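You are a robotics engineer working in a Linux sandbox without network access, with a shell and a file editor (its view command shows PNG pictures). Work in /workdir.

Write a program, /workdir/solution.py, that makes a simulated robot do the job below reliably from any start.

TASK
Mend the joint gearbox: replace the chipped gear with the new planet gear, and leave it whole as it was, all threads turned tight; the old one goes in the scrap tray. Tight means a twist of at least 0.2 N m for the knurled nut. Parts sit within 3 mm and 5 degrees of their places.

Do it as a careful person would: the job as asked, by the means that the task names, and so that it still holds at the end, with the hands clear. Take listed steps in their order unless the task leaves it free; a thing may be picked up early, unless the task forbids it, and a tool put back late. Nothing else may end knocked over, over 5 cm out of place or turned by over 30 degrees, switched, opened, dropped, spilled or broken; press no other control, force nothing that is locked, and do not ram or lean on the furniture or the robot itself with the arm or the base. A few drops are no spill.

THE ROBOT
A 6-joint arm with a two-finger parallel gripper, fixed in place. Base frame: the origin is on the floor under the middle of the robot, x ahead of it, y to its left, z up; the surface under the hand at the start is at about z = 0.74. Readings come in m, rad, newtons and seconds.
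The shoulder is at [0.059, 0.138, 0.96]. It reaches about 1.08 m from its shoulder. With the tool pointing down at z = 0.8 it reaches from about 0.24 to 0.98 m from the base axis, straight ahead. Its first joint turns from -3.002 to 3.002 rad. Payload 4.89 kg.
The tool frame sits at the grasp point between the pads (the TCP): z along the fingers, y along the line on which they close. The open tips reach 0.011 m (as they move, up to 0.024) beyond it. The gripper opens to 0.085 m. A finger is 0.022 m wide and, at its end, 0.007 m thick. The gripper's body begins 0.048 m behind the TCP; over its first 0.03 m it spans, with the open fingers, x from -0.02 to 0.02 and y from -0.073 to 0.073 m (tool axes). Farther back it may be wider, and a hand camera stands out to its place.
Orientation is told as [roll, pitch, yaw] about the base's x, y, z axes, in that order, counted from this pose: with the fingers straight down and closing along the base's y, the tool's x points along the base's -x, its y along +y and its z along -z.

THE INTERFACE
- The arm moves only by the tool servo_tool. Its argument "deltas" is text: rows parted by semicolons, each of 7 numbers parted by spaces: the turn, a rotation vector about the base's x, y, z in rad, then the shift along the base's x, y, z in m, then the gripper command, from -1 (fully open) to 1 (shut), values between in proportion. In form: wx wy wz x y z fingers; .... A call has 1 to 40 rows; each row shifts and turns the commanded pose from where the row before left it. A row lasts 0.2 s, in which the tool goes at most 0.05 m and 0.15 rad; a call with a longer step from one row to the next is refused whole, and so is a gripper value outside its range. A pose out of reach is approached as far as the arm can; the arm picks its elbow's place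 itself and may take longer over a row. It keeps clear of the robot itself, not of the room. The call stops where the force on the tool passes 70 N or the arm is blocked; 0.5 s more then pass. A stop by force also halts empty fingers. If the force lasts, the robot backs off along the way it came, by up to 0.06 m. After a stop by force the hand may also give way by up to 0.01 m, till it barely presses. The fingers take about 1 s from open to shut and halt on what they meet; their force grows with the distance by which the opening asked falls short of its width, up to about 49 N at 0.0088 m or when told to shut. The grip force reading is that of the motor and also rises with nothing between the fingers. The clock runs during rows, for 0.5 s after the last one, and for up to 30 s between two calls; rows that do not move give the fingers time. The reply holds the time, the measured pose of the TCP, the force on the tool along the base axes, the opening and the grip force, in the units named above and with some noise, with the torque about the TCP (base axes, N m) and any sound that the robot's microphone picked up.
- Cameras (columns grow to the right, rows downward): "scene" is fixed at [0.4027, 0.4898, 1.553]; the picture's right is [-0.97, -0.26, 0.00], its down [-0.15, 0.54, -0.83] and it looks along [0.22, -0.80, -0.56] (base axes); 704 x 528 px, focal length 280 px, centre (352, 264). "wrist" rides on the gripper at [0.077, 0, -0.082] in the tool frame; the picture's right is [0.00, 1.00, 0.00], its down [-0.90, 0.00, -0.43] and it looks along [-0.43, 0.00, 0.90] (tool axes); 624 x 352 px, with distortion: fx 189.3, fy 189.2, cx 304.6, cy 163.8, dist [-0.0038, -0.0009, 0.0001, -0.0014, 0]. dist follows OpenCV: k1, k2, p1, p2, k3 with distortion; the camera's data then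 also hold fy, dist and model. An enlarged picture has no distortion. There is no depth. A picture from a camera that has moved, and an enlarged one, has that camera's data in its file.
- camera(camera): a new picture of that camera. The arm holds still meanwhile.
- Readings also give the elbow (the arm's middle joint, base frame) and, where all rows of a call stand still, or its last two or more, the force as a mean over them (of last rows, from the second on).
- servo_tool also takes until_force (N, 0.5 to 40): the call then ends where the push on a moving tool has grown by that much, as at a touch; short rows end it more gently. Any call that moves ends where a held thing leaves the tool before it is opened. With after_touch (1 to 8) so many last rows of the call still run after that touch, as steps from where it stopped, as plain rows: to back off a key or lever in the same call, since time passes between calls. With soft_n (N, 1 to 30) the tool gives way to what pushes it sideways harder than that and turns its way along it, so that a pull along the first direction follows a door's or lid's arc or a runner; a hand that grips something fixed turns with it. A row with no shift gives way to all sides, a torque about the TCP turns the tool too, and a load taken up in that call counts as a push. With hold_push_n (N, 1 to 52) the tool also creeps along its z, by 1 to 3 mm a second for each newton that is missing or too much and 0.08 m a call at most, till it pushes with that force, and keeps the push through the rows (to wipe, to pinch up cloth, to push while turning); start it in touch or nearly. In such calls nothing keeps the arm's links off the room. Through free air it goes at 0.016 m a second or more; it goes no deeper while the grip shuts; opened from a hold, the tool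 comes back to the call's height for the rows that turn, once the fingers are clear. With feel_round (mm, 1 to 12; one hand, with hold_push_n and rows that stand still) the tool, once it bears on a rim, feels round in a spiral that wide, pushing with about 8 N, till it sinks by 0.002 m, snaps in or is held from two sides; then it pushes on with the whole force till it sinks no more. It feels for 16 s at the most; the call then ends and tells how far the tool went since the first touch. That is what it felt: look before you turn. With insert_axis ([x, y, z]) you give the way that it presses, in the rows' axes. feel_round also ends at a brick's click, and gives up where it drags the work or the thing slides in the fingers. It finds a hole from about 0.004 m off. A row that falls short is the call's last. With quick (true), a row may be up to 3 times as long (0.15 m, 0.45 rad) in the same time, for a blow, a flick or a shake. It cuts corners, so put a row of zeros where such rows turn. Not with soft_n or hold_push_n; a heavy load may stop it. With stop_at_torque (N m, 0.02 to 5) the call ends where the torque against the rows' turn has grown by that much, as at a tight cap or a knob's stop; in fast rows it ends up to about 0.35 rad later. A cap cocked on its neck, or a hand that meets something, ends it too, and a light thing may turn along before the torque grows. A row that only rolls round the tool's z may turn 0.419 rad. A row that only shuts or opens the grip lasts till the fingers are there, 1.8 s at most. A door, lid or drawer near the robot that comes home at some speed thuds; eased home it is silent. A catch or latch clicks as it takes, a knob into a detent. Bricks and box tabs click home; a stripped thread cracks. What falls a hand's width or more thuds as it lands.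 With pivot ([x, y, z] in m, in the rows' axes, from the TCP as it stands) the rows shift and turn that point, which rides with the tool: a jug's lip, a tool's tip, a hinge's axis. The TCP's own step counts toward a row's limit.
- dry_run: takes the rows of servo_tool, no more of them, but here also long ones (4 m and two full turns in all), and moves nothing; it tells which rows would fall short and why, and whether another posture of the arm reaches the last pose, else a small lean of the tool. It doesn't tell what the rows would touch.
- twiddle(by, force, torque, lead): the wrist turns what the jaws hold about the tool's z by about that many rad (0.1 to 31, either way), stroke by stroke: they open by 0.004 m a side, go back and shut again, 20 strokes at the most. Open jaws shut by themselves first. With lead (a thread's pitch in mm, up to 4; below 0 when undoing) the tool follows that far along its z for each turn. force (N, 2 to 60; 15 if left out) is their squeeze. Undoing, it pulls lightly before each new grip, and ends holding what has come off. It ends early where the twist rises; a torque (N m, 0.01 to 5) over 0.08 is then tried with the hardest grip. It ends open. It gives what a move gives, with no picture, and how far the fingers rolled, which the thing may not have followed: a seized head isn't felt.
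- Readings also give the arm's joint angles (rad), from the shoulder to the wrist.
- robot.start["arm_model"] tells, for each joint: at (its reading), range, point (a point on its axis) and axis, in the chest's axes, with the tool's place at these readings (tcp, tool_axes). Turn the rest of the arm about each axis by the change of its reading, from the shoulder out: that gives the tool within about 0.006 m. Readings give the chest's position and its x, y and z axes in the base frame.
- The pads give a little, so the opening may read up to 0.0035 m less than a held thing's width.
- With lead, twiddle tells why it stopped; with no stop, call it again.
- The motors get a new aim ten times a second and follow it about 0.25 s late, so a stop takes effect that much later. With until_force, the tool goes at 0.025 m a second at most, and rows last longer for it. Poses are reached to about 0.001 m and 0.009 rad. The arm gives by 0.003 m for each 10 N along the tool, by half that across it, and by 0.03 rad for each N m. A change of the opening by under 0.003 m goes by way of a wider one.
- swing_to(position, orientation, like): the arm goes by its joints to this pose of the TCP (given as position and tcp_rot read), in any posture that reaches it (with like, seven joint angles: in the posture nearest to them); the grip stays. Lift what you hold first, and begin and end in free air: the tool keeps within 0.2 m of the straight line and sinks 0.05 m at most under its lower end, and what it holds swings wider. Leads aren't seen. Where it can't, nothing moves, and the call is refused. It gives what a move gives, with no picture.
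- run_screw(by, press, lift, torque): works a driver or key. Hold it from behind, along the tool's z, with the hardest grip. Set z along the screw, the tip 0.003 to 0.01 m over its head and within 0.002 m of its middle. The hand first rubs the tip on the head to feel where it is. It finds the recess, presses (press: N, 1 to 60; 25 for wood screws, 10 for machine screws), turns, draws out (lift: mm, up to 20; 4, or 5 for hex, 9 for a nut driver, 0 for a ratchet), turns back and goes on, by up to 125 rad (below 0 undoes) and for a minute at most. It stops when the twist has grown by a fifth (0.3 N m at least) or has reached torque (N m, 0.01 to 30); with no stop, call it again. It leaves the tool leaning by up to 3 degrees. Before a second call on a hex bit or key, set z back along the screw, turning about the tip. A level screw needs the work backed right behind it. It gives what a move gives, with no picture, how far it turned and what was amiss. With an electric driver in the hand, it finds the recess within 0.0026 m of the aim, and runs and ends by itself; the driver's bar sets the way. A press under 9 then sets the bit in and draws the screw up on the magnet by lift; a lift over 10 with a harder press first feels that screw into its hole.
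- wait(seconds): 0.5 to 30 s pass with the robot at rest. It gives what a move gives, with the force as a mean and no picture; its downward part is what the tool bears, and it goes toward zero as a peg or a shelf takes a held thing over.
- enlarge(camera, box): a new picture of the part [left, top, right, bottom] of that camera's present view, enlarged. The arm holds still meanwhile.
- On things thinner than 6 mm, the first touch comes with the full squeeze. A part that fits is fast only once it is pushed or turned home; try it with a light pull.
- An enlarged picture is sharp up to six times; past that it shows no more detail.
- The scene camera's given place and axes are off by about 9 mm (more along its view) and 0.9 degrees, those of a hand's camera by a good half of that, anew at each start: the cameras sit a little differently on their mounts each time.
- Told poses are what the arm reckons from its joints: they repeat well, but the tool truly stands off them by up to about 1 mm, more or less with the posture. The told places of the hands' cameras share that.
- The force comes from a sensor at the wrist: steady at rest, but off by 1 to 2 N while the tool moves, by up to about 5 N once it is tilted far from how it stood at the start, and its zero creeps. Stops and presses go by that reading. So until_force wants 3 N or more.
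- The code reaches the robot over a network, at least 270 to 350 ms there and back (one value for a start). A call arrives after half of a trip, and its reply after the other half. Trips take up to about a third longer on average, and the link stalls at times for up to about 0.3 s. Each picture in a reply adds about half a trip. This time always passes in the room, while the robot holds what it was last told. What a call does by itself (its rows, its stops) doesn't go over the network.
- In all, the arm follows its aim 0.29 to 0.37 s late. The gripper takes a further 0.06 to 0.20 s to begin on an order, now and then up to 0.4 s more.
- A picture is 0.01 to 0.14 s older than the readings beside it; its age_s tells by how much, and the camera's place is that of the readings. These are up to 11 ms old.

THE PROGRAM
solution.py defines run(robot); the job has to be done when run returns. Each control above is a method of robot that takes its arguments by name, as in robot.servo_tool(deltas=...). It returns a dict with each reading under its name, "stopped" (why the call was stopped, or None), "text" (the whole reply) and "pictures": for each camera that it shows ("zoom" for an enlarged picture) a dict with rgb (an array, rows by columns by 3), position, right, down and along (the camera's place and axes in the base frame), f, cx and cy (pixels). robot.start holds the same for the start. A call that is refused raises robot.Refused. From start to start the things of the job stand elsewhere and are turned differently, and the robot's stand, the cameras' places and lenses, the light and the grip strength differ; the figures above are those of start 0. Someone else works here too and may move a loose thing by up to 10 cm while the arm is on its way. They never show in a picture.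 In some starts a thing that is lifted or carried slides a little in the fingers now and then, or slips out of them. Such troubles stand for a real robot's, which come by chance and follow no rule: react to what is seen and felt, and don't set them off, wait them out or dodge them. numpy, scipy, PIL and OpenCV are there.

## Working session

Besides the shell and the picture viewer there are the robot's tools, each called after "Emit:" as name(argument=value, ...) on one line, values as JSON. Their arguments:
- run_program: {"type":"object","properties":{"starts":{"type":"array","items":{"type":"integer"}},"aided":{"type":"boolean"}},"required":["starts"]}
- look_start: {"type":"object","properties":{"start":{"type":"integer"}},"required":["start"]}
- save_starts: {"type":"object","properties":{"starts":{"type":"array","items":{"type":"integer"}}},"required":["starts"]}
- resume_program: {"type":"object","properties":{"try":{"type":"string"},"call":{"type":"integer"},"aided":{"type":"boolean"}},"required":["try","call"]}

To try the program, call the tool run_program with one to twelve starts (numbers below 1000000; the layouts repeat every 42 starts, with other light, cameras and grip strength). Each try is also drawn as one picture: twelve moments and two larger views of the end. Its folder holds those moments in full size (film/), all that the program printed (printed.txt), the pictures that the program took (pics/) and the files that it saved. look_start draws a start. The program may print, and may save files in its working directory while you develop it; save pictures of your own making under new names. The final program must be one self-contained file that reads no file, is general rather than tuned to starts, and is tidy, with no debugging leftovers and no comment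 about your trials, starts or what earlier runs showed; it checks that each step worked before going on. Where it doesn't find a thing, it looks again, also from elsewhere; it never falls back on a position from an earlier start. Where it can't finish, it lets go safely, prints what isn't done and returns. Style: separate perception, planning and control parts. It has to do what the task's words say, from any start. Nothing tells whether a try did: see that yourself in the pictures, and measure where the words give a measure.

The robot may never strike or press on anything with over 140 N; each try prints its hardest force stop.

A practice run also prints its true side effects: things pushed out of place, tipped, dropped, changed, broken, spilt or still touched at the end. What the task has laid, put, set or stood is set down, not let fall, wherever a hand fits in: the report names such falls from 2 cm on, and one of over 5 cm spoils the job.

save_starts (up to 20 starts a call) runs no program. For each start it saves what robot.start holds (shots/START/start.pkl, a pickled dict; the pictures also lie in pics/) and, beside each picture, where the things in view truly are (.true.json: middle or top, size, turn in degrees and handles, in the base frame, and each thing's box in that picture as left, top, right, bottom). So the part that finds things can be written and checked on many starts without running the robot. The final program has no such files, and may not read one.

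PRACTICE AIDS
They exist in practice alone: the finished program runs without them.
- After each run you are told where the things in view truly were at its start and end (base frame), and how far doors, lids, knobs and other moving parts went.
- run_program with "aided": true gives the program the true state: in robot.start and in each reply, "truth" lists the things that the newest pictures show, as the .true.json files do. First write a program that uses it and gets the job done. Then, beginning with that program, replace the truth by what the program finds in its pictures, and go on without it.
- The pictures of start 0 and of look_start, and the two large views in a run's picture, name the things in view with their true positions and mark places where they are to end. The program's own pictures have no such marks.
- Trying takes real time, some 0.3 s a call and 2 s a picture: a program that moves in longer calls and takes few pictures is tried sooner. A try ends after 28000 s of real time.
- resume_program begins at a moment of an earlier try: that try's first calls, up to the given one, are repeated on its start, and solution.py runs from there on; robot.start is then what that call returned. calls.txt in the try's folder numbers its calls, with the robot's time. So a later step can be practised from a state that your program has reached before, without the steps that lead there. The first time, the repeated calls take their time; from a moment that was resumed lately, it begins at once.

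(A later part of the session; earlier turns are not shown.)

View /workdir/v/a.png

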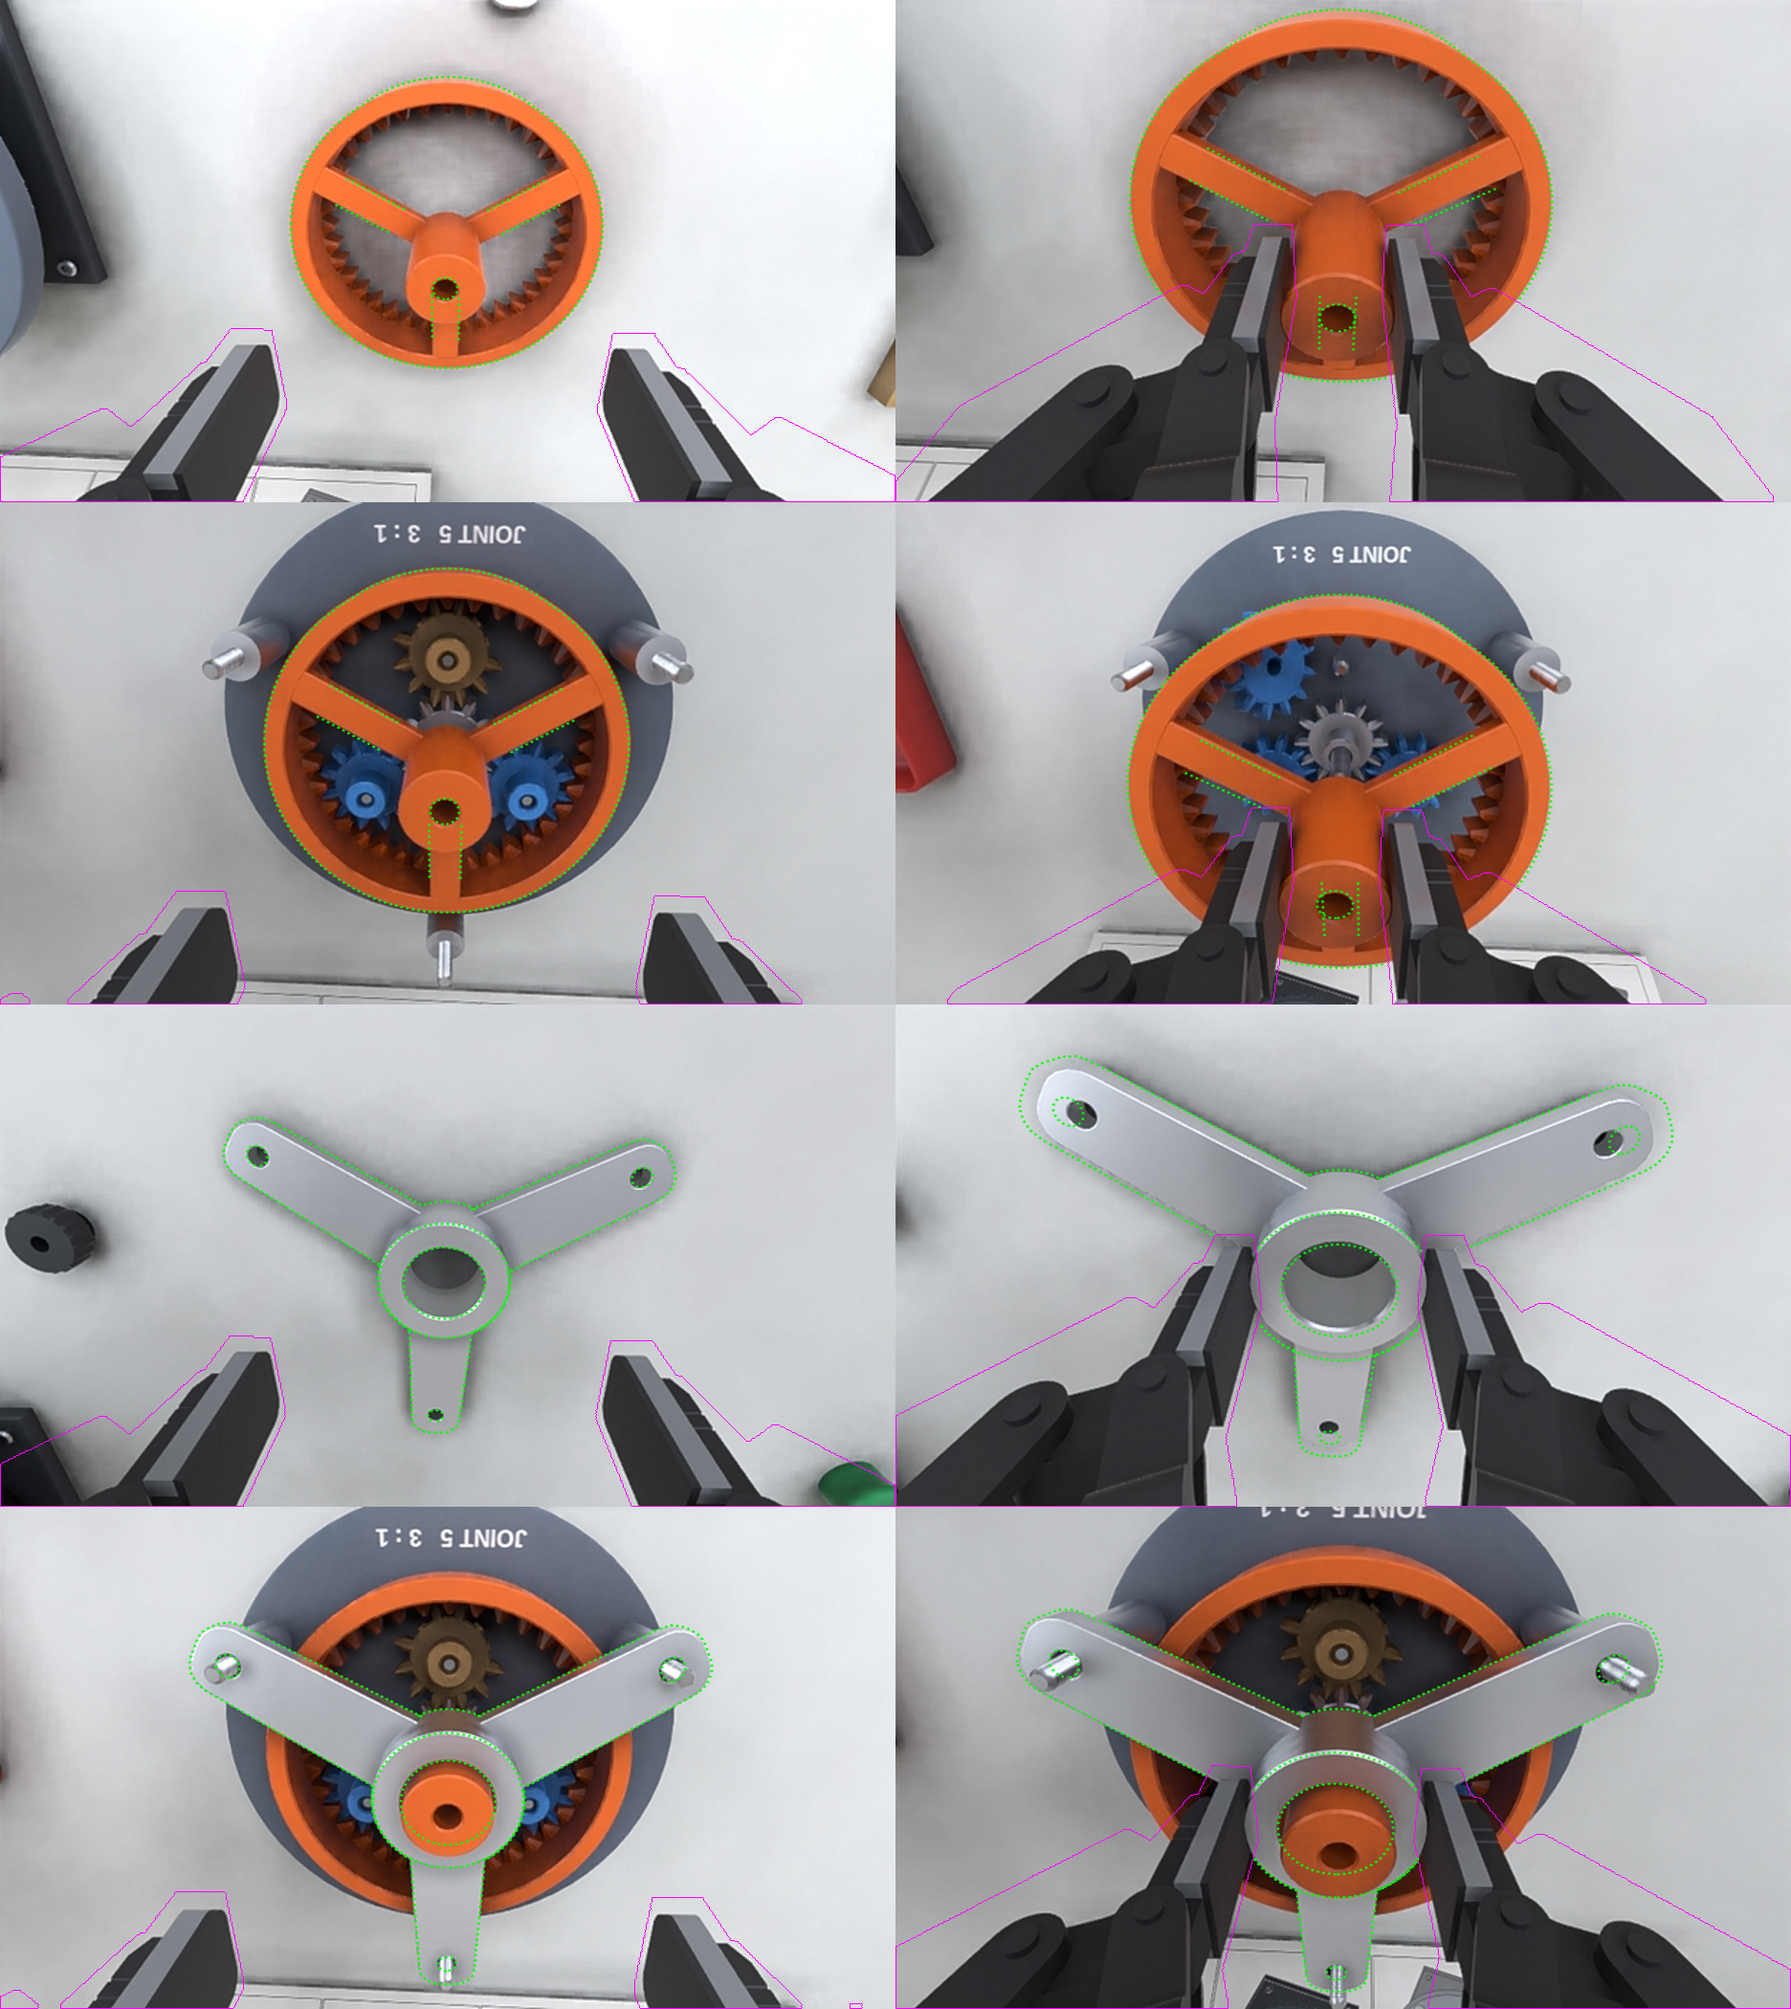

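View /workdir/v/b.png

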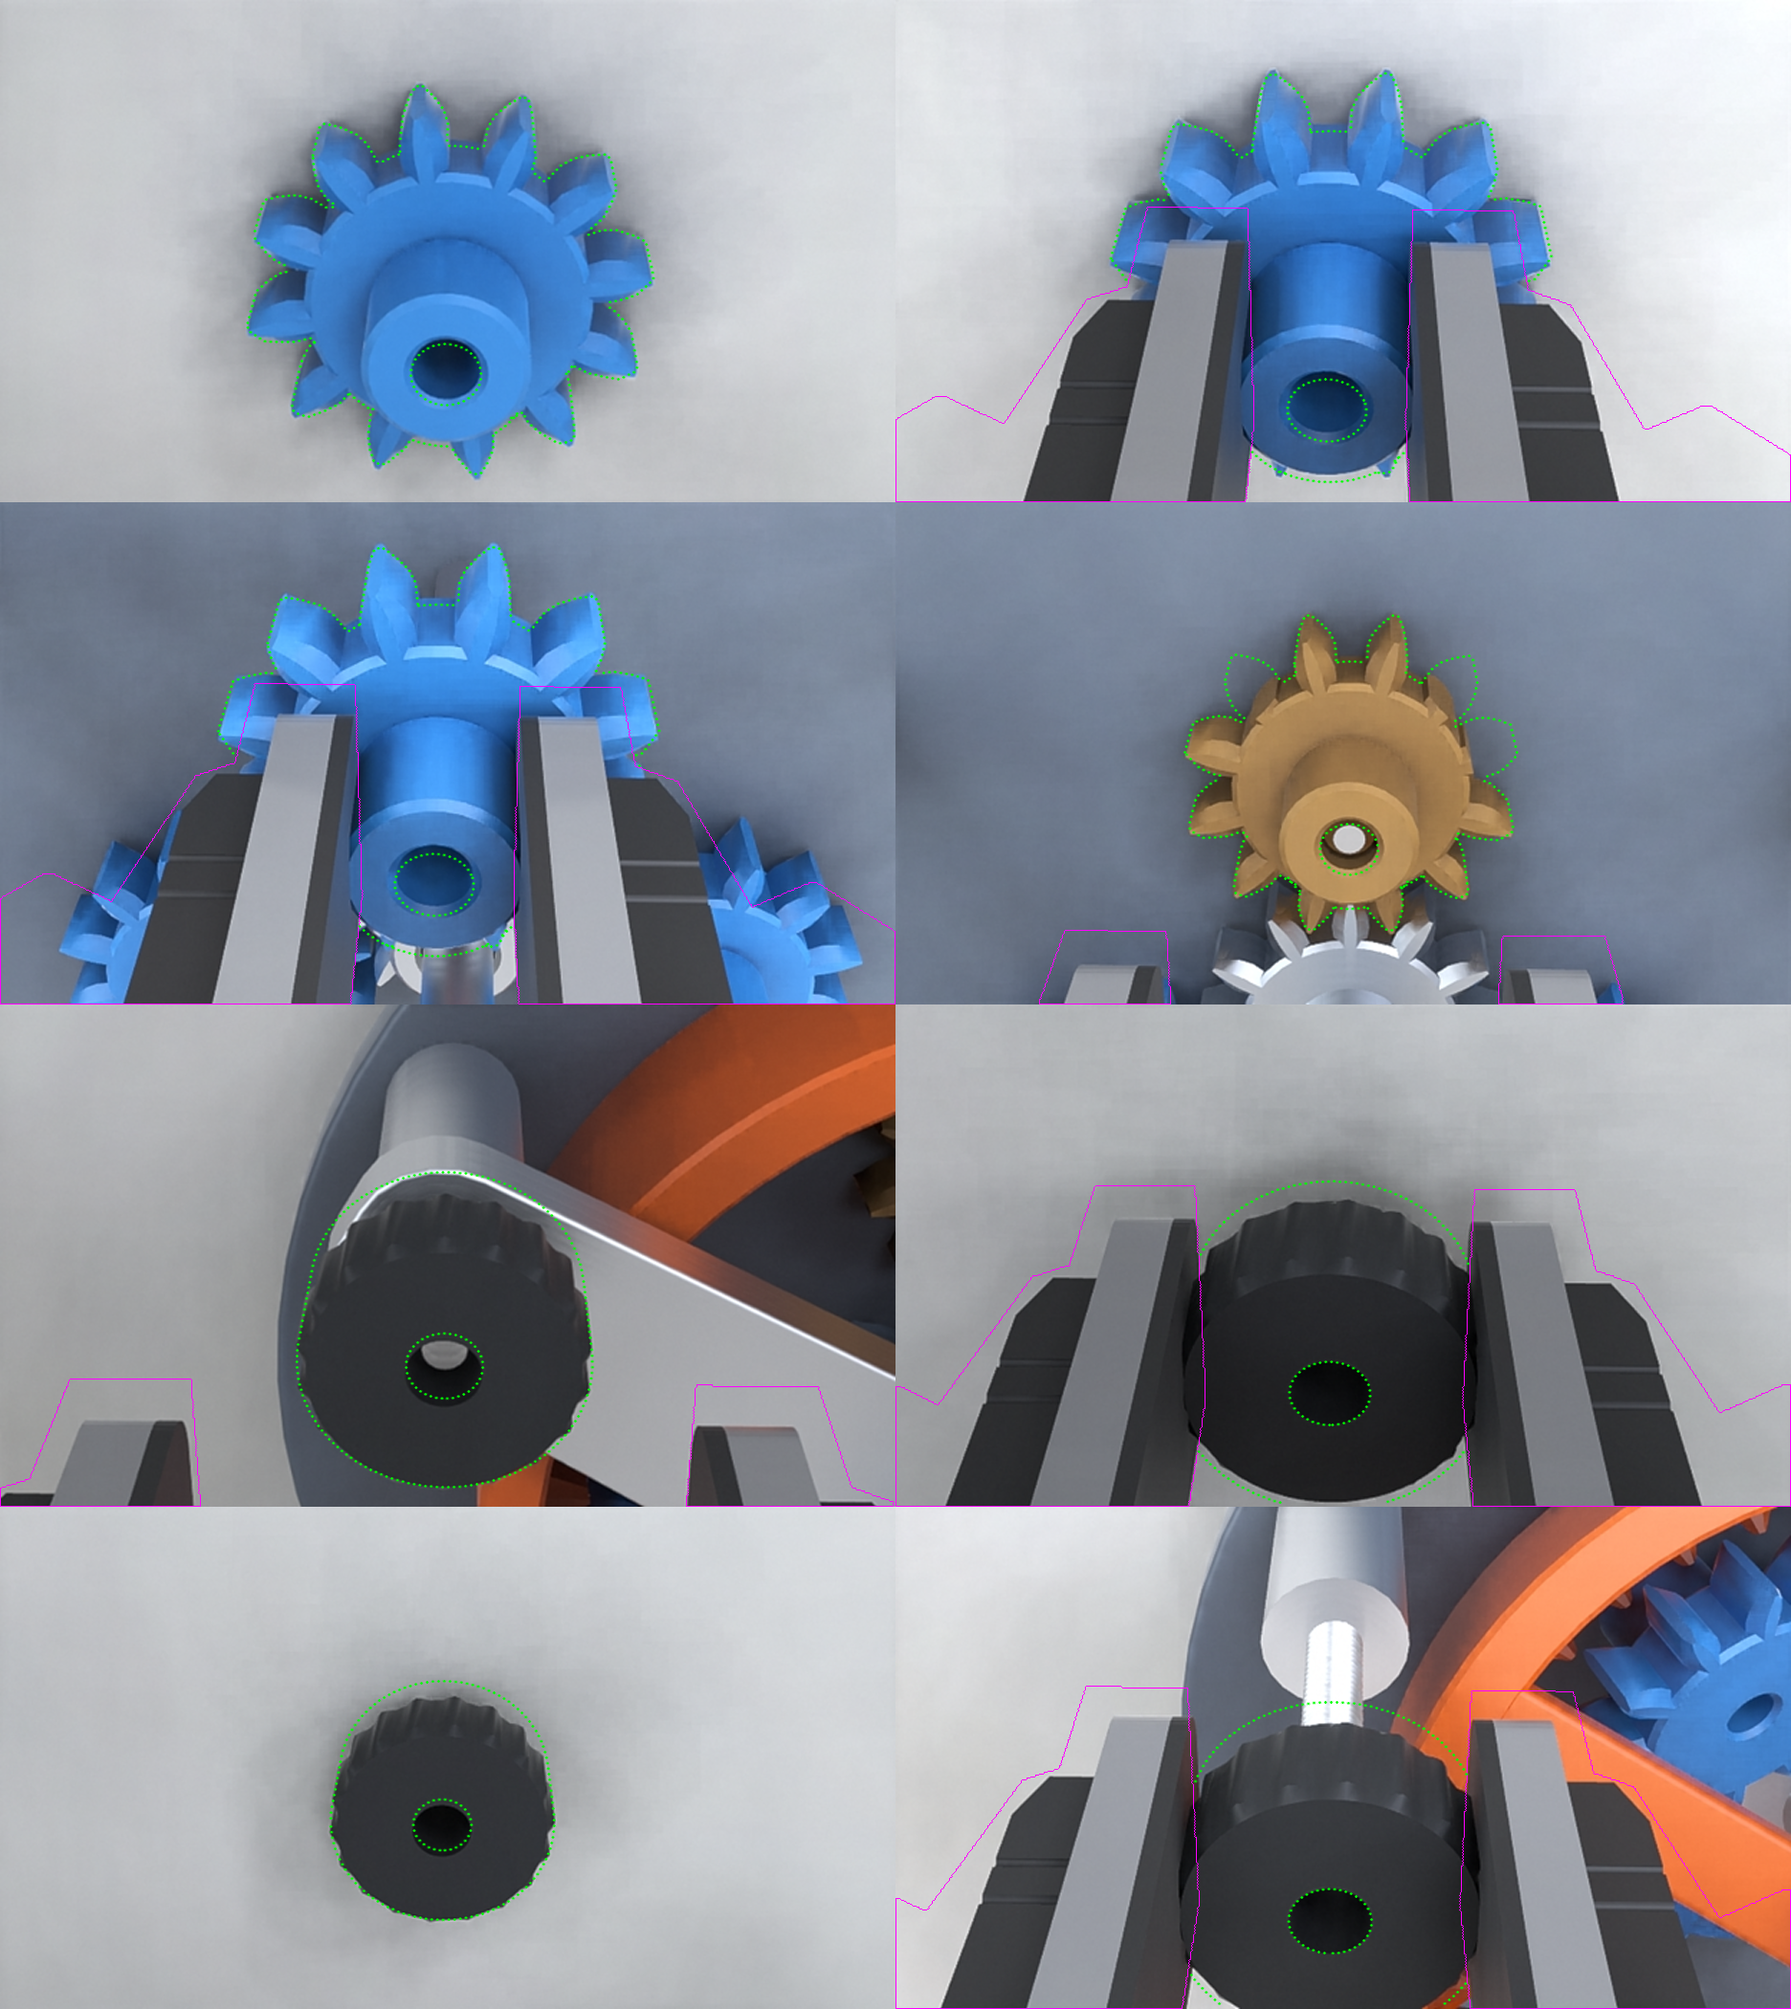

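```bash
cd /workdir && ls -la . src runs && cat src/a_geom.py
```

```text
.:
total 76
drwxr-xr-x  8 agent agent 4096 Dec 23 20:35 .
drwxr-xr-x 22 root  root  4096 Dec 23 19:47 ..
-rw-r--r--  1 agent agent  208 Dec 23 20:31 c18.npy
-rw-r--r--  1 agent agent 2457 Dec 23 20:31 cal0.py
-rw-r--r--  1 agent agent 1152 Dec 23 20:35 dev.py
-rw-r--r--  1 agent agent 3413 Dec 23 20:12 lib0.py
-rw-r--r--  1 agent agent  292 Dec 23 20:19 logs.py
-rw-r--r--  1 agent agent  727 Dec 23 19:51 mont.py
drwxr-xr-x  2 agent agent 4096 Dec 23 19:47 pics
-rw-r--r--  1 agent agent  639 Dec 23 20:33 rect.py
drwxr-xr-x  9 agent agent 4096 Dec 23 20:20 runs
drwxr-xr-x 22 agent agent 4096 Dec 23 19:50 shots
-rw-r--r--  1 agent agent 6530 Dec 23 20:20 solution.py
drwxr-xr-x  2 agent agent 4096 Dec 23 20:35 src
drwxr-xr-x  3 agent agent 4096 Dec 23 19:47 start0
-rw-r--r--  1 agent agent  610 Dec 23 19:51 summ.py
-rw-r--r--  1 agent agent 1068 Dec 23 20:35 t1.py
drwxr-xr-x  2 agent agent 4096 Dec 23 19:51 v

runs:
total 36
drwxr-xr-x 9 agent agent 4096 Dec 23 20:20 .
drwxr-xr-x 8 agent agent 4096 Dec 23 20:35 ..
drwxr-xr-x 3 agent agent 4096 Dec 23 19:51 002_start1
drwxr-xr-x 4 agent agent 4096 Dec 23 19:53 003_start18
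drwxr-xr-x 4 agent agent 4096 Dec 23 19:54 004_start18
drwxr-xr-x 4 agent agent 4096 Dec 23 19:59 005_start18
drwxr-xr-x 4 agent agent 4096 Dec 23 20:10 006_start18
drwxr-xr-x 4 agent agent 4096 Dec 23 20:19 007_start18
drwxr-xr-x 4 agent agent 4096 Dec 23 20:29 008_start18

src:
total 28
drwxr-xr-x 2 agent agent 4096 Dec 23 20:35 .
drwxr-xr-x 8 agent agent 4096 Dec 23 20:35 ..
-rw-r--r-- 1 agent agent 6980 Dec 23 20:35 a_geom.py
-rw-r--r-- 1 agent agent 9734 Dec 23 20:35 b_fit.py
"""Mends the joint gearbox: swaps its chipped planet gear for the new one and closes it again.

The file has five parts: geometry, perception, planning, control, and the job that uses them.
Lengths are in metres and angles in radians, in the robot's base frame unless said otherwise.
"""
from dataclasses import dataclass, field

import cv2
import numpy as np
from scipy.ndimage import map_coordinates
from scipy.optimize import least_squares
from scipy.spatial.transform import Rotation

# ======================================================================================
# Geometry: poses, and the shapes of the parts and of the hand
# ======================================================================================

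MM = 0.001
UP = np.array([0.0, 0.0, 1.0])
THIRD = 2 * np.pi / 3
TOOL_DOWN = np.diag([-1.0, 1.0, -1.0])


def turn(vector):
    return Rotation.from_rotvec(vector).as_matrix()


def turn_between(start, end):
    """The rotation vector that takes one set of axes to another."""
    return Rotation.from_matrix(end @ start.T).as_rotvec()


def wrap(angle, period=2 * np.pi):
    return (angle + period / 2) % period - period / 2


def heading(angle):
    return np.array([np.cos(angle), np.sin(angle), 0.0])


def bearing(vector):
    return np.arctan2(vector[1], vector[0])


def flat_distance(a, b):
    return np.hypot(a[0] - b[0], a[1] - b[1])


def at_height(point, z):
    return np.array([point[0], point[1], z])


@dataclass
class Pose:
    """A place and a set of axes. A part's place is the middle of its underside."""
    p: np.ndarray
    R: np.ndarray

    @staticmethod
    def upright(p, yaw=0.0):
        return Pose(np.array(p, float), turn(UP * yaw))

    @staticmethod
    def tool(p, yaw=0.0, pitch=0.0):
        return Pose(np.array(p, float), turn(UP * yaw) @ turn([0, pitch, 0]) @ TOOL_DOWN)

    def __matmul__(self, other):
        return Pose(self.p + self.R @ other.p, self.R @ other.R)

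    def inverse(self):
        return Pose(-self.R.T @ self.p, self.R.T)

    def apply(self, points):
        return np.asarray(points) @ self.R.T + self.p

    def shifted(self, shift):
        return Pose(self.p + shift, self.R)

    @property
    def yaw(self):
        return np.arctan2(self.R[1, 0] - self.R[0, 1], self.R[0, 0] + self.R[1, 1])

    @property
    def tool_yaw(self):
        return np.arctan2(-self.R[0, 1], self.R[1, 1])

    @property
    def tilt(self):
        return np.arccos(np.clip(self.R[2, 2], -1, 1))


def circle(radius, z, count=48, centre=(0, 0)):
    angles = np.arange(count) * 2 * np.pi / count
    return np.c_[centre[0] + radius * np.cos(angles), centre[1] + radius * np.sin(angles),
                 np.full(count, z)] * MM


def lathe(*profile, count=48):
    """The corners of a round solid, from (radius, height) pairs in mm."""
    return np.vstack([circle(radius, z, count) for radius, z in profile])


def mirrored(*corners):
    """Corners given in mm, with their mirror images across the x-z plane."""
    corners = np.array(corners, float) * MM
    return np.vstack([corners, corners * [1, -1, 1]])


def around(points, count):
    return [points @ turn(UP * 2 * np.pi * k / count).T for k in range(count)]


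@dataclass
class Mark:
    """A line on a part's top face. Its channel is higher on its left (sign 1), lower (-1) or either (0)."""
    points: np.ndarray
    channel: str
    sign: int


def hole(radius, z, channel, sign, centre=(0, 0)):
    points = circle(radius, z, 40, centre)
    return Mark(np.vstack([points, points[:1]]), channel, sign)


@dataclass
class Shape:
    """A part: convex solids whose outline shows in a channel, marks on top, and how it is gripped."""
    name: str
    solids: list
    channel: str
    sign: int
    marks: list = field(default_factory=list)
    period: float = 0.0         # the turn after which it looks the same; 0 if it is round
    radius: float = 0.0
    height: float = 0.0
    grip_width: float = 0.0
    grip_height: float = 0.0    # of the finger tips over its underside
    zoom: float = 1.0


def gear_shape(name, channel):
    tooth = mirrored((14, 1.8, 0), (16.5, 2.3, 0), (18, 2.1, 0), (19.6, 1.3, 0), (20.9, 0.35, 0),
                     (14, 1.8, 7.5), (16.5, 2.3, 7.5), (18, 2.1, 7.5), (19.6, 1.3, 7.5), (20.9, 0.35, 7.5),
                     (14, 0.8, 10), (19, 0.5, 10))
    solids = [lathe((14.2, 0), (14.2, 9.3), (13.5, 10)), lathe((8, 10), (8, 22), (7, 23)), *around(tooth, 12)]
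    return Shape(name, solids, channel, 1, [hole(3.3, 22.2, 'light', -1)], period=np.pi / 6,
                 radius=0.021, height=0.023, grip_width=0.0155, grip_height=0.012, zoom=5.0)


def ring_shape():
    bore = hole(4.3, 65, 'light', -1)
    flanks = [Mark(line, 'orange', 1) for side in ([[22, -6, 32], [48, -6, 32]], [[48, 6, 32], [22, 6, 32]])
              for line in around(np.array(side) * MM, 3)]
    return Shape('ring gear', [lathe((64, 0), (64, 31.5), count=72)], 'orange', 1, [bore, *flanks], period=THIRD,
                 radius=0.065, height=0.066, grip_width=0.028, grip_height=0.038, zoom=1.6)


def cover_shape():
    plan = [(15, 14), (82, 11), (85.2, 10.3), (87.8, 8.5), (89.5, 5.8), (90, 3)]
    arm = mirrored(*[(x, y, z) for x, y in plan for z in (0, 7.7)])
    marks = [hole(3.6, 8, 'light', 0, 79 * heading(k * THIRD)) for k in range(3)]
    marks += [hole(14.8, 22.6, 'light', 0), hole(23.6, 22.6, 'light', 0)]
    return Shape('bearing cover', [lathe((24, 0), (24, 22.2)), *around(arm, 3)], 'light', 0, marks, period=THIRD,
                 radius=0.091, height=0.023, grip_width=0.048, grip_height=0.011, zoom=1.5)


NEW_GEAR = gear_shape('planet gear', 'blue')
OLD_GEAR = gear_shape('chipped gear', 'orange')
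RING = ring_shape()
COVER = cover_shape()
NUT = Shape('knurled nut', [lathe((12.7, 4), (12.7, 16)), lathe((8, 0), (8, 4))], 'light', -1,
            [hole(3.3, 16, 'light', -1)], radius=0.013, height=0.016, grip_width=0.0255, grip_height=0.003, zoom=5.0)
RING_HUB = Shape('ring hub', [lathe((14, 57), (14, 65), (13, 66))], 'orange', 1, [hole(4.3, 65, 'light', -1)],
                 radius=0.014, height=0.066, zoom=4.0)


def tip_reach(opening):
    """How far the finger tips stand out beyond the TCP."""
    return np.interp(opening, [0, 0.015, 0.026, 0.04, 0.06, 0.085], [0.0237, 0.024, 0.0238, 0.0226, 0.0191, 0.0106])


def finger_solids(opening):
    """The fingers and the palm as convex solids in the tool's frame."""
    y, z = opening / 2 / MM, tip_reach(opening) / MM
    pad = [(x, y + dy, z + dz) for x in (-11.5, 11.5) for dy in (0, 8) for dz in (0.5, -39)]
    back = [(x, y + dy, z + dz) for x in (-8, 8) for dy, dz in ((7, -5), (12, -8), (17, -30), (7, -30))]
    link = [(x, yy, zz) for x in (-15, 15) for yy, zz in ((y, z - 38), (y + 18, z - 28), (y + 42, z - 55), (5, -60), (55, -70))]
    solids = [np.array(s) * MM * [1, side, 1] for s in (pad, back, link) for side in (1, -1)]
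    return solids + [mirrored(*[(x, 38, zz) for x in (-28, 28) for zz in (-50, -70)])]
```

```bash
cd /workdir && cat src/b_fit.py && cat dev.py t1.py logs.py mont.py
```

```text
# ======================================================================================
# Perception: pictures in, poses out
# ======================================================================================

class View:
    """A picture with its camera, corrected for the way the camera really sits on its mount."""

    def __init__(self, picture, mount_error=np.zeros(6), tool=None, opening=0.0):
        self.picture, self.tool, self.opening = picture, tool, opening
        self.rgb = np.asarray(picture['rgb'], np.float32)
        self.size = np.array(self.rgb.shape[1::-1])
        self.f = picture['f']
        self.centre = np.array([picture['cx'], picture['cy']]) - 0.5
        self.camera = self.camera_for(mount_error)
        self._channels = {}
        self._hand_mask = None

    def camera_for(self, mount_error):
        axes = np.stack([self.picture[key] for key in ('right', 'down', 'along')], 1)
        return Pose(np.array(self.picture['position']), axes) @ Pose(mount_error[:3], turn(mount_error[3:]))

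    def project(self, points, camera=None):
        camera = camera or self.camera
        local = (points - camera.p) @ camera.R
        return self.centre + self.f * local[..., :2] / np.maximum(local[..., 2:], 0.005)

    def cast(self, pixels, z):
        """Where the pixels' rays meet the level z."""
        flat = (np.asarray(pixels, float) - self.centre) / self.f
        rays = np.concatenate([flat, np.ones_like(flat[..., :1])], -1) @ self.camera.R.T
        return self.camera.p + rays * (z - self.camera.p[2]) / np.minimum(rays[..., 2:], -0.02)

    def pixels_per_metre(self, point):
        return self.f / max((point - self.camera.p) @ self.camera.R[:, 2], 0.02)

    def contains(self, pixels, margin=2):
        return np.all((pixels > margin) & (pixels < self.size - 1 - margin), -1)

    def draw(self, solids, mask=None):
        """Fills in the outlines of convex solids."""
        mask = np.zeros(self.size[::-1], np.uint8) if mask is None else mask
        for solid in solids:
            corners = np.round(np.clip(self.project(solid), -2e4, 2e4) * 16).astype(np.int32)
            cv2.fillConvexPoly(mask, cv2.convexHull(corners), 1, shift=4)
        return mask

    @property
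    def hand_mask(self):
        if self._hand_mask is None:
            solids = [] if self.tool is None else [self.tool.apply(s) for s in finger_solids(self.opening)]
            self._hand_mask = cv2.dilate(self.draw(solids), np.ones((7, 7), np.uint8))
        return self._hand_mask

    def channel(self, name, blur=0.8):
        """One of 'light', 'orange' and 'blue', scaled so that a clear edge is a step of 0.2 or more."""
        if (name, blur) not in self._channels:
            red, green, blue = cv2.split(cv2.GaussianBlur(self.rgb, (0, 0), blur))
            total = red + green + blue
            if name == 'light':
                image = np.log(total + 0.25 * np.percentile(total[::4, ::4], 90))
            else:
                image = (red - blue) / (total + 40) * (1.5 if name == 'orange' else -1.5)
            self._channels[name, blur] = image
        return self._channels[name, blur]

    def sample(self, image, pixels):
        return map_coordinates(image, [pixels[..., 1], pixels[..., 0]], order=1, mode='nearest')

    def covered(self, mask, pixels):
        index = np.clip(np.round(pixels).astype(int), 0, self.size - 1)
        return mask[index[..., 1], index[..., 0]] > 0


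@dataclass
class Edges:
    """Points along a part's visible edges, in its own frame, with their normals in one picture."""
    points: np.ndarray
    normals: np.ndarray
    channels: np.ndarray
    signs: np.ndarray


def spaced_along(view, pose, line, spacing):
    """Evenly spaced points on a line of a part, their pixels, and the normals to its right in the picture."""
    pixels = view.project(pose.apply(line))
    steps = np.diff(pixels, axis=0)
    lengths = np.linalg.norm(steps, axis=1) + 1e-9
    ends = np.cumsum(lengths)
    along = np.arange(spacing / 2, min(ends[-1], 1e4), spacing)
    index = np.searchsorted(ends, along)
    share = (1 - (ends[index] - along) / lengths[index])[:, None]
    points = line[index] * (1 - share) + line[index + 1] * share
    normals = steps[index][:, ::-1] * [-1, 1] / lengths[index, None]
    return points, view.project(pose.apply(points)), normals


def visible_edges(view, shape, pose, hidden_by=(), spacing=4.0):
    """The part's outline and marks, less what the hand or the given solids may hide."""
    own = view.draw([pose.apply(solid) for solid in shape.solids])
    hidden = view.draw(hidden_by, view.hand_mask.copy())
    found = []

    def keep(points, pixels, normals, shown, channel, sign):
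        shown = shown & view.contains(pixels) & ~view.covered(hidden, pixels)
        count = shown.sum()
        found.append((points[shown], normals[shown], np.full(count, channel, object), np.full(count, sign)))

    for solid in shape.solids:
        corners = view.project(pose.apply(solid)).astype(np.float32)
        hull = cv2.convexHull(corners, clockwise=True, returnPoints=False)[:, 0]
        points, pixels, normals = spaced_along(view, pose, solid[np.r_[hull, hull[0]]], spacing)
        keep(points, pixels, normals, ~view.covered(own, pixels + 2.5 * normals), shape.channel, shape.sign)
    for mark in shape.marks:
        towards_camera = view.camera.p - pose.apply(mark.points[0])
        if towards_camera @ pose.R[:, 2] > 0.3 * np.linalg.norm(towards_camera):
            points, pixels, normals = spaced_along(view, pose, mark.points, spacing)
            keep(points, pixels, normals, np.ones(len(points), bool), mark.channel, mark.sign)
    return Edges(*[np.concatenate(column) for column in zip(*found)])


def contrast(view, edges, pixels, gap, blur):
    """The step across each edge, positive where it is as the part's model has it."""
    steps = np.zeros(pixels.shape[:-1])
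    for name in set(edges.channels):
        chosen = edges.channels == name
        image, here, offset = view.channel(name, blur), pixels[..., chosen, :], gap * edges.normals[chosen]
        steps[..., chosen] = view.sample(image, here - offset) - view.sample(image, here + offset)
    return np.where(edges.signs == 0, np.abs(steps), steps * edges.signs)


def search_pose(view, shape, seeds, reach, hidden_by=(), axes=np.eye(3)[:2]):
    """The best of the seed poses, each slid by up to `reach` along two axes."""
    best, best_score = seeds[0], -np.inf
    step = max(3.0 / view.pixels_per_metre(seeds[0].p), reach / 14)
    gap = step * view.pixels_per_metre(seeds[0].p)
    line = np.arange(-round(reach / step), round(reach / step) + 1) * step
    shifts = np.stack(np.meshgrid(line, line), -1).reshape(-1, 2) @ axes
    for seed in seeds:
        edges = visible_edges(view, shape, seed, hidden_by, spacing=8.0)
        if len(edges.points) < 12:
            continue
        pixels = view.project(seed.apply(edges.points) + shifts[:, None])
        steps = contrast(view, edges, pixels, gap, round(gap / 2)) * ~view.covered(view.hand_mask, pixels)
        scores = np.clip(steps, -0.1, 0.25).mean(1)
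        if scores.max() > best_score:
            best, best_score = seed.shifted(shifts[scores.argmax()]), scores.max()
    return best


@dataclass
class Fit:
    pose: Pose
    support: float      # the share of the part's expected edges that the picture shows


def nearest_edges(view, edges, pose, window):
    """For each edge point: the pixel of the picture's edge next to it, and that edge's step."""
    pixels = view.project(pose.apply(edges.points))
    offsets = np.arange(-window, window + 0.25, 0.5)
    steps = contrast(view, edges, pixels + offsets[:, None, None] * edges.normals, 1.0, 0.8)
    best = np.clip(np.argmax(steps * np.exp(-0.5 * (offsets / window) ** 2)[:, None], 0), 1, len(offsets) - 2)
    before, peak, after = (steps[best + k, np.arange(len(best))] for k in (-1, 0, 1))
    between = np.clip(0.5 * (after - before) / np.maximum(2 * peak - before - after, 1e-4), -1, 1)
    return pixels + (offsets[best] + 0.5 * between)[:, None] * edges.normals, peak


def refine_pose(view, shape, pose, leeway, hidden_by=(), frame=np.eye(3)):
    """Pulls a pose onto the picture's edges.

    `leeway` tells how far it may be off along and about the axes of `frame`; 0 holds it fast.
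    """
    start, leeway = pose, np.asarray(leeway, float)
    middle = UP * shape.height / 2
    free = np.flatnonzero(leeway)

    def posed(values):
        change = np.zeros(6)
        change[free] = values * leeway[free]
        axes = turn(frame @ change[3:]) @ start.R
        return Pose(start.apply(middle) + frame @ change[:3] - axes @ middle, axes)

    values = np.zeros(len(free))
    for window in (9, 7, 5, 4, 3, 3):
        edges = visible_edges(view, shape, pose, hidden_by)
        if len(edges.points) < 20:
            return Fit(pose, 0.0)
        targets, steps = nearest_edges(view, edges, pose, window)

        def misses(trial):
            return np.sum((view.project(posed(trial).apply(edges.points)) - targets) * edges.normals, 1)

        for _ in range(3):
            miss = misses(values)
            slopes = np.stack([(misses(values + 1e-3 * unit) - miss) / 1e-3 for unit in np.eye(len(free))], 1)
            weights = 0.1 * np.clip(steps / 0.08, 0, 1) / (1 + (miss / (0.35 * window)) ** 2) ** 2
            values = values - np.linalg.solve(slopes.T * weights @ slopes + np.eye(len(free)),
                                              slopes.T * weights @ miss + values)
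        pose = posed(values)
    tolerance = max(1.5, 0.4 * MM * view.pixels_per_metre(pose.p))
    return Fit(pose, float(np.mean((np.abs(misses(values)) < tolerance) & (steps > 0.025))))
import glob,pickle,sys,time
src=''.join(open(f).read() for f in sorted(glob.glob('/workdir/src/[a-z]_*.py')))
exec(compile(src,'all','exec'))
from logs import load,bgr
from mont import mont
np.set_printoptions(precision=2,suppress=True,linewidth=200)
c18=np.load('/workdir/c18.npy')[:6]
def view_of(l,c=c18):
    r=l['r']
    return View(l['pic'],c,Pose(np.array(r['position']),Rotation.from_euler('xyz',r['tcp_rot']).as_matrix()@TOOL_DOWN),r['opening'])
def overlay(v,shape,pose,hidden=(),s=1.5,im=None,hand=True):
    if im is None:
        im=cv2.resize(np.ascontiguousarray(v.rgb[:,:,::-1]).astype(np.uint8),None,fx=s,fy=s,interpolation=cv2.INTER_CUBIC)
        if hand:
            cs,_=cv2.findContours(cv2.resize(v.hand_mask,None,fx=s,fy=s),cv2.RETR_LIST,cv2.CHAIN_APPROX_NONE)
            cv2.drawContours(im,cs,-1,(255,0,255))
    if pose is not None:
        e=visible_edges(v,shape,pose,hidden)
        for p in v.project(pose.apply(e.points)): cv2.circle(im,tuple(np.round(((p+.5)*s-.5)*16).astype(int)),12,(0,255,0),-1,cv2.LINE_AA,4)
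    return im
def ps(p): return '%s yaw %.1f tilt %s'%(p.p*1000,np.degrees(p.yaw),np.degrees(p.R[:2,2]))
from dev import *
A=load(7);B=load(8)
C=np.array([0.6402,0.2774,0])
cases=[(A[39],RING,[0.6703,0.5173,0.74],0),(A[38],RING,[0.6703,0.5173,0.748],0),(A[36],RING,C+UP*0.798,0),(B[12],RING,C+UP*0.837,0),
(A[35],COVER,[0.49,0.5463,0.74],-3),(A[34],COVER,[0.49,0.5463,0.748],0),(A[32],COVER,C+UP*0.832,0),(A[33],COVER,C+UP*0.832,0),
(B[7],NEW_GEAR,[0.404,0.18,0.74],98),(B[8],NEW_GEAR,[0.404,0.18,0.74],98),(B[9],NEW_GEAR,[0.604,0.276,0.827],106),(B[0],OLD_GEAR,[0.604,0.276,0.798],-75),
(A[14],NUT,[0.6,0.209,0.84],0),(A[18],NUT,[0.479,0.257,0.749],0),(A[19],NUT,[0.479,0.257,0.74],0),(B[16],NUT,[0.6,0.209,0.858],0)]
ims=[]
for l,sh,p,y in cases:
    v=view_of(l); t=time.time()
    s=search_pose(v,sh,[Pose.upright(p,np.radians(y))],0.005)
    f=refine_pose(v,sh,s,[.005,.005,0,0,0,.1*bool(sh.period)])
    g=refine_pose(v,sh,f.pose,[.005,.005,.005,.1,.1,.1*bool(sh.period)])
    print(l['tag'],ps(f.pose),'%.2f'%f.support,'|',ps(g.pose),'%.2f'%g.support,'%.2fs'%(time.time()-t))
    ims.append(overlay(v,sh,f.pose))
mont(ims[:8],'v/a.png',2); mont(ims[8:],'v/b.png',2)
import glob,pickle,cv2,numpy as np
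from mont import mont
def load(run):
    d=glob.glob(f'runs/{run:03d}_*')[0] if isinstance(run,int) else run
    return [pickle.load(open(f,'rb')) for f in sorted(glob.glob(d+'/log*.pkl'))]
def bgr(l): return np.ascontiguousarray(l['pic']['rgb'][:,:,::-1])
import sys,cv2,numpy as np
def mont(files,out,cols=3,scale=1.0,crop=None):
    ims=[]
    for f in files:
        im=cv2.imread(f) if isinstance(f,str) else f
        if crop: im=im[crop[1]:crop[3],crop[0]:crop[2]]
        if scale!=1: im=cv2.resize(im,None,fx=scale,fy=scale,interpolation=cv2.INTER_CUBIC if scale>1 else cv2.INTER_AREA)
        ims.append(im)
    h=max(i.shape[0] for i in ims); w=max(i.shape[1] for i in ims)
    rows=(len(ims)+cols-1)//cols
    M=np.zeros((rows*h,cols*w,3),np.uint8)
    for k,i in enumerate(ims):
        M[k//cols*h:k//cols*h+i.shape[0],k%cols*w:k%cols*w+i.shape[1]]=i
    cv2.imwrite(out,M)
if __name__=='__main__':
    mont(sys.argv[4:],sys.argv[1],int(sys.argv[2]),float(sys.argv[3]))
```

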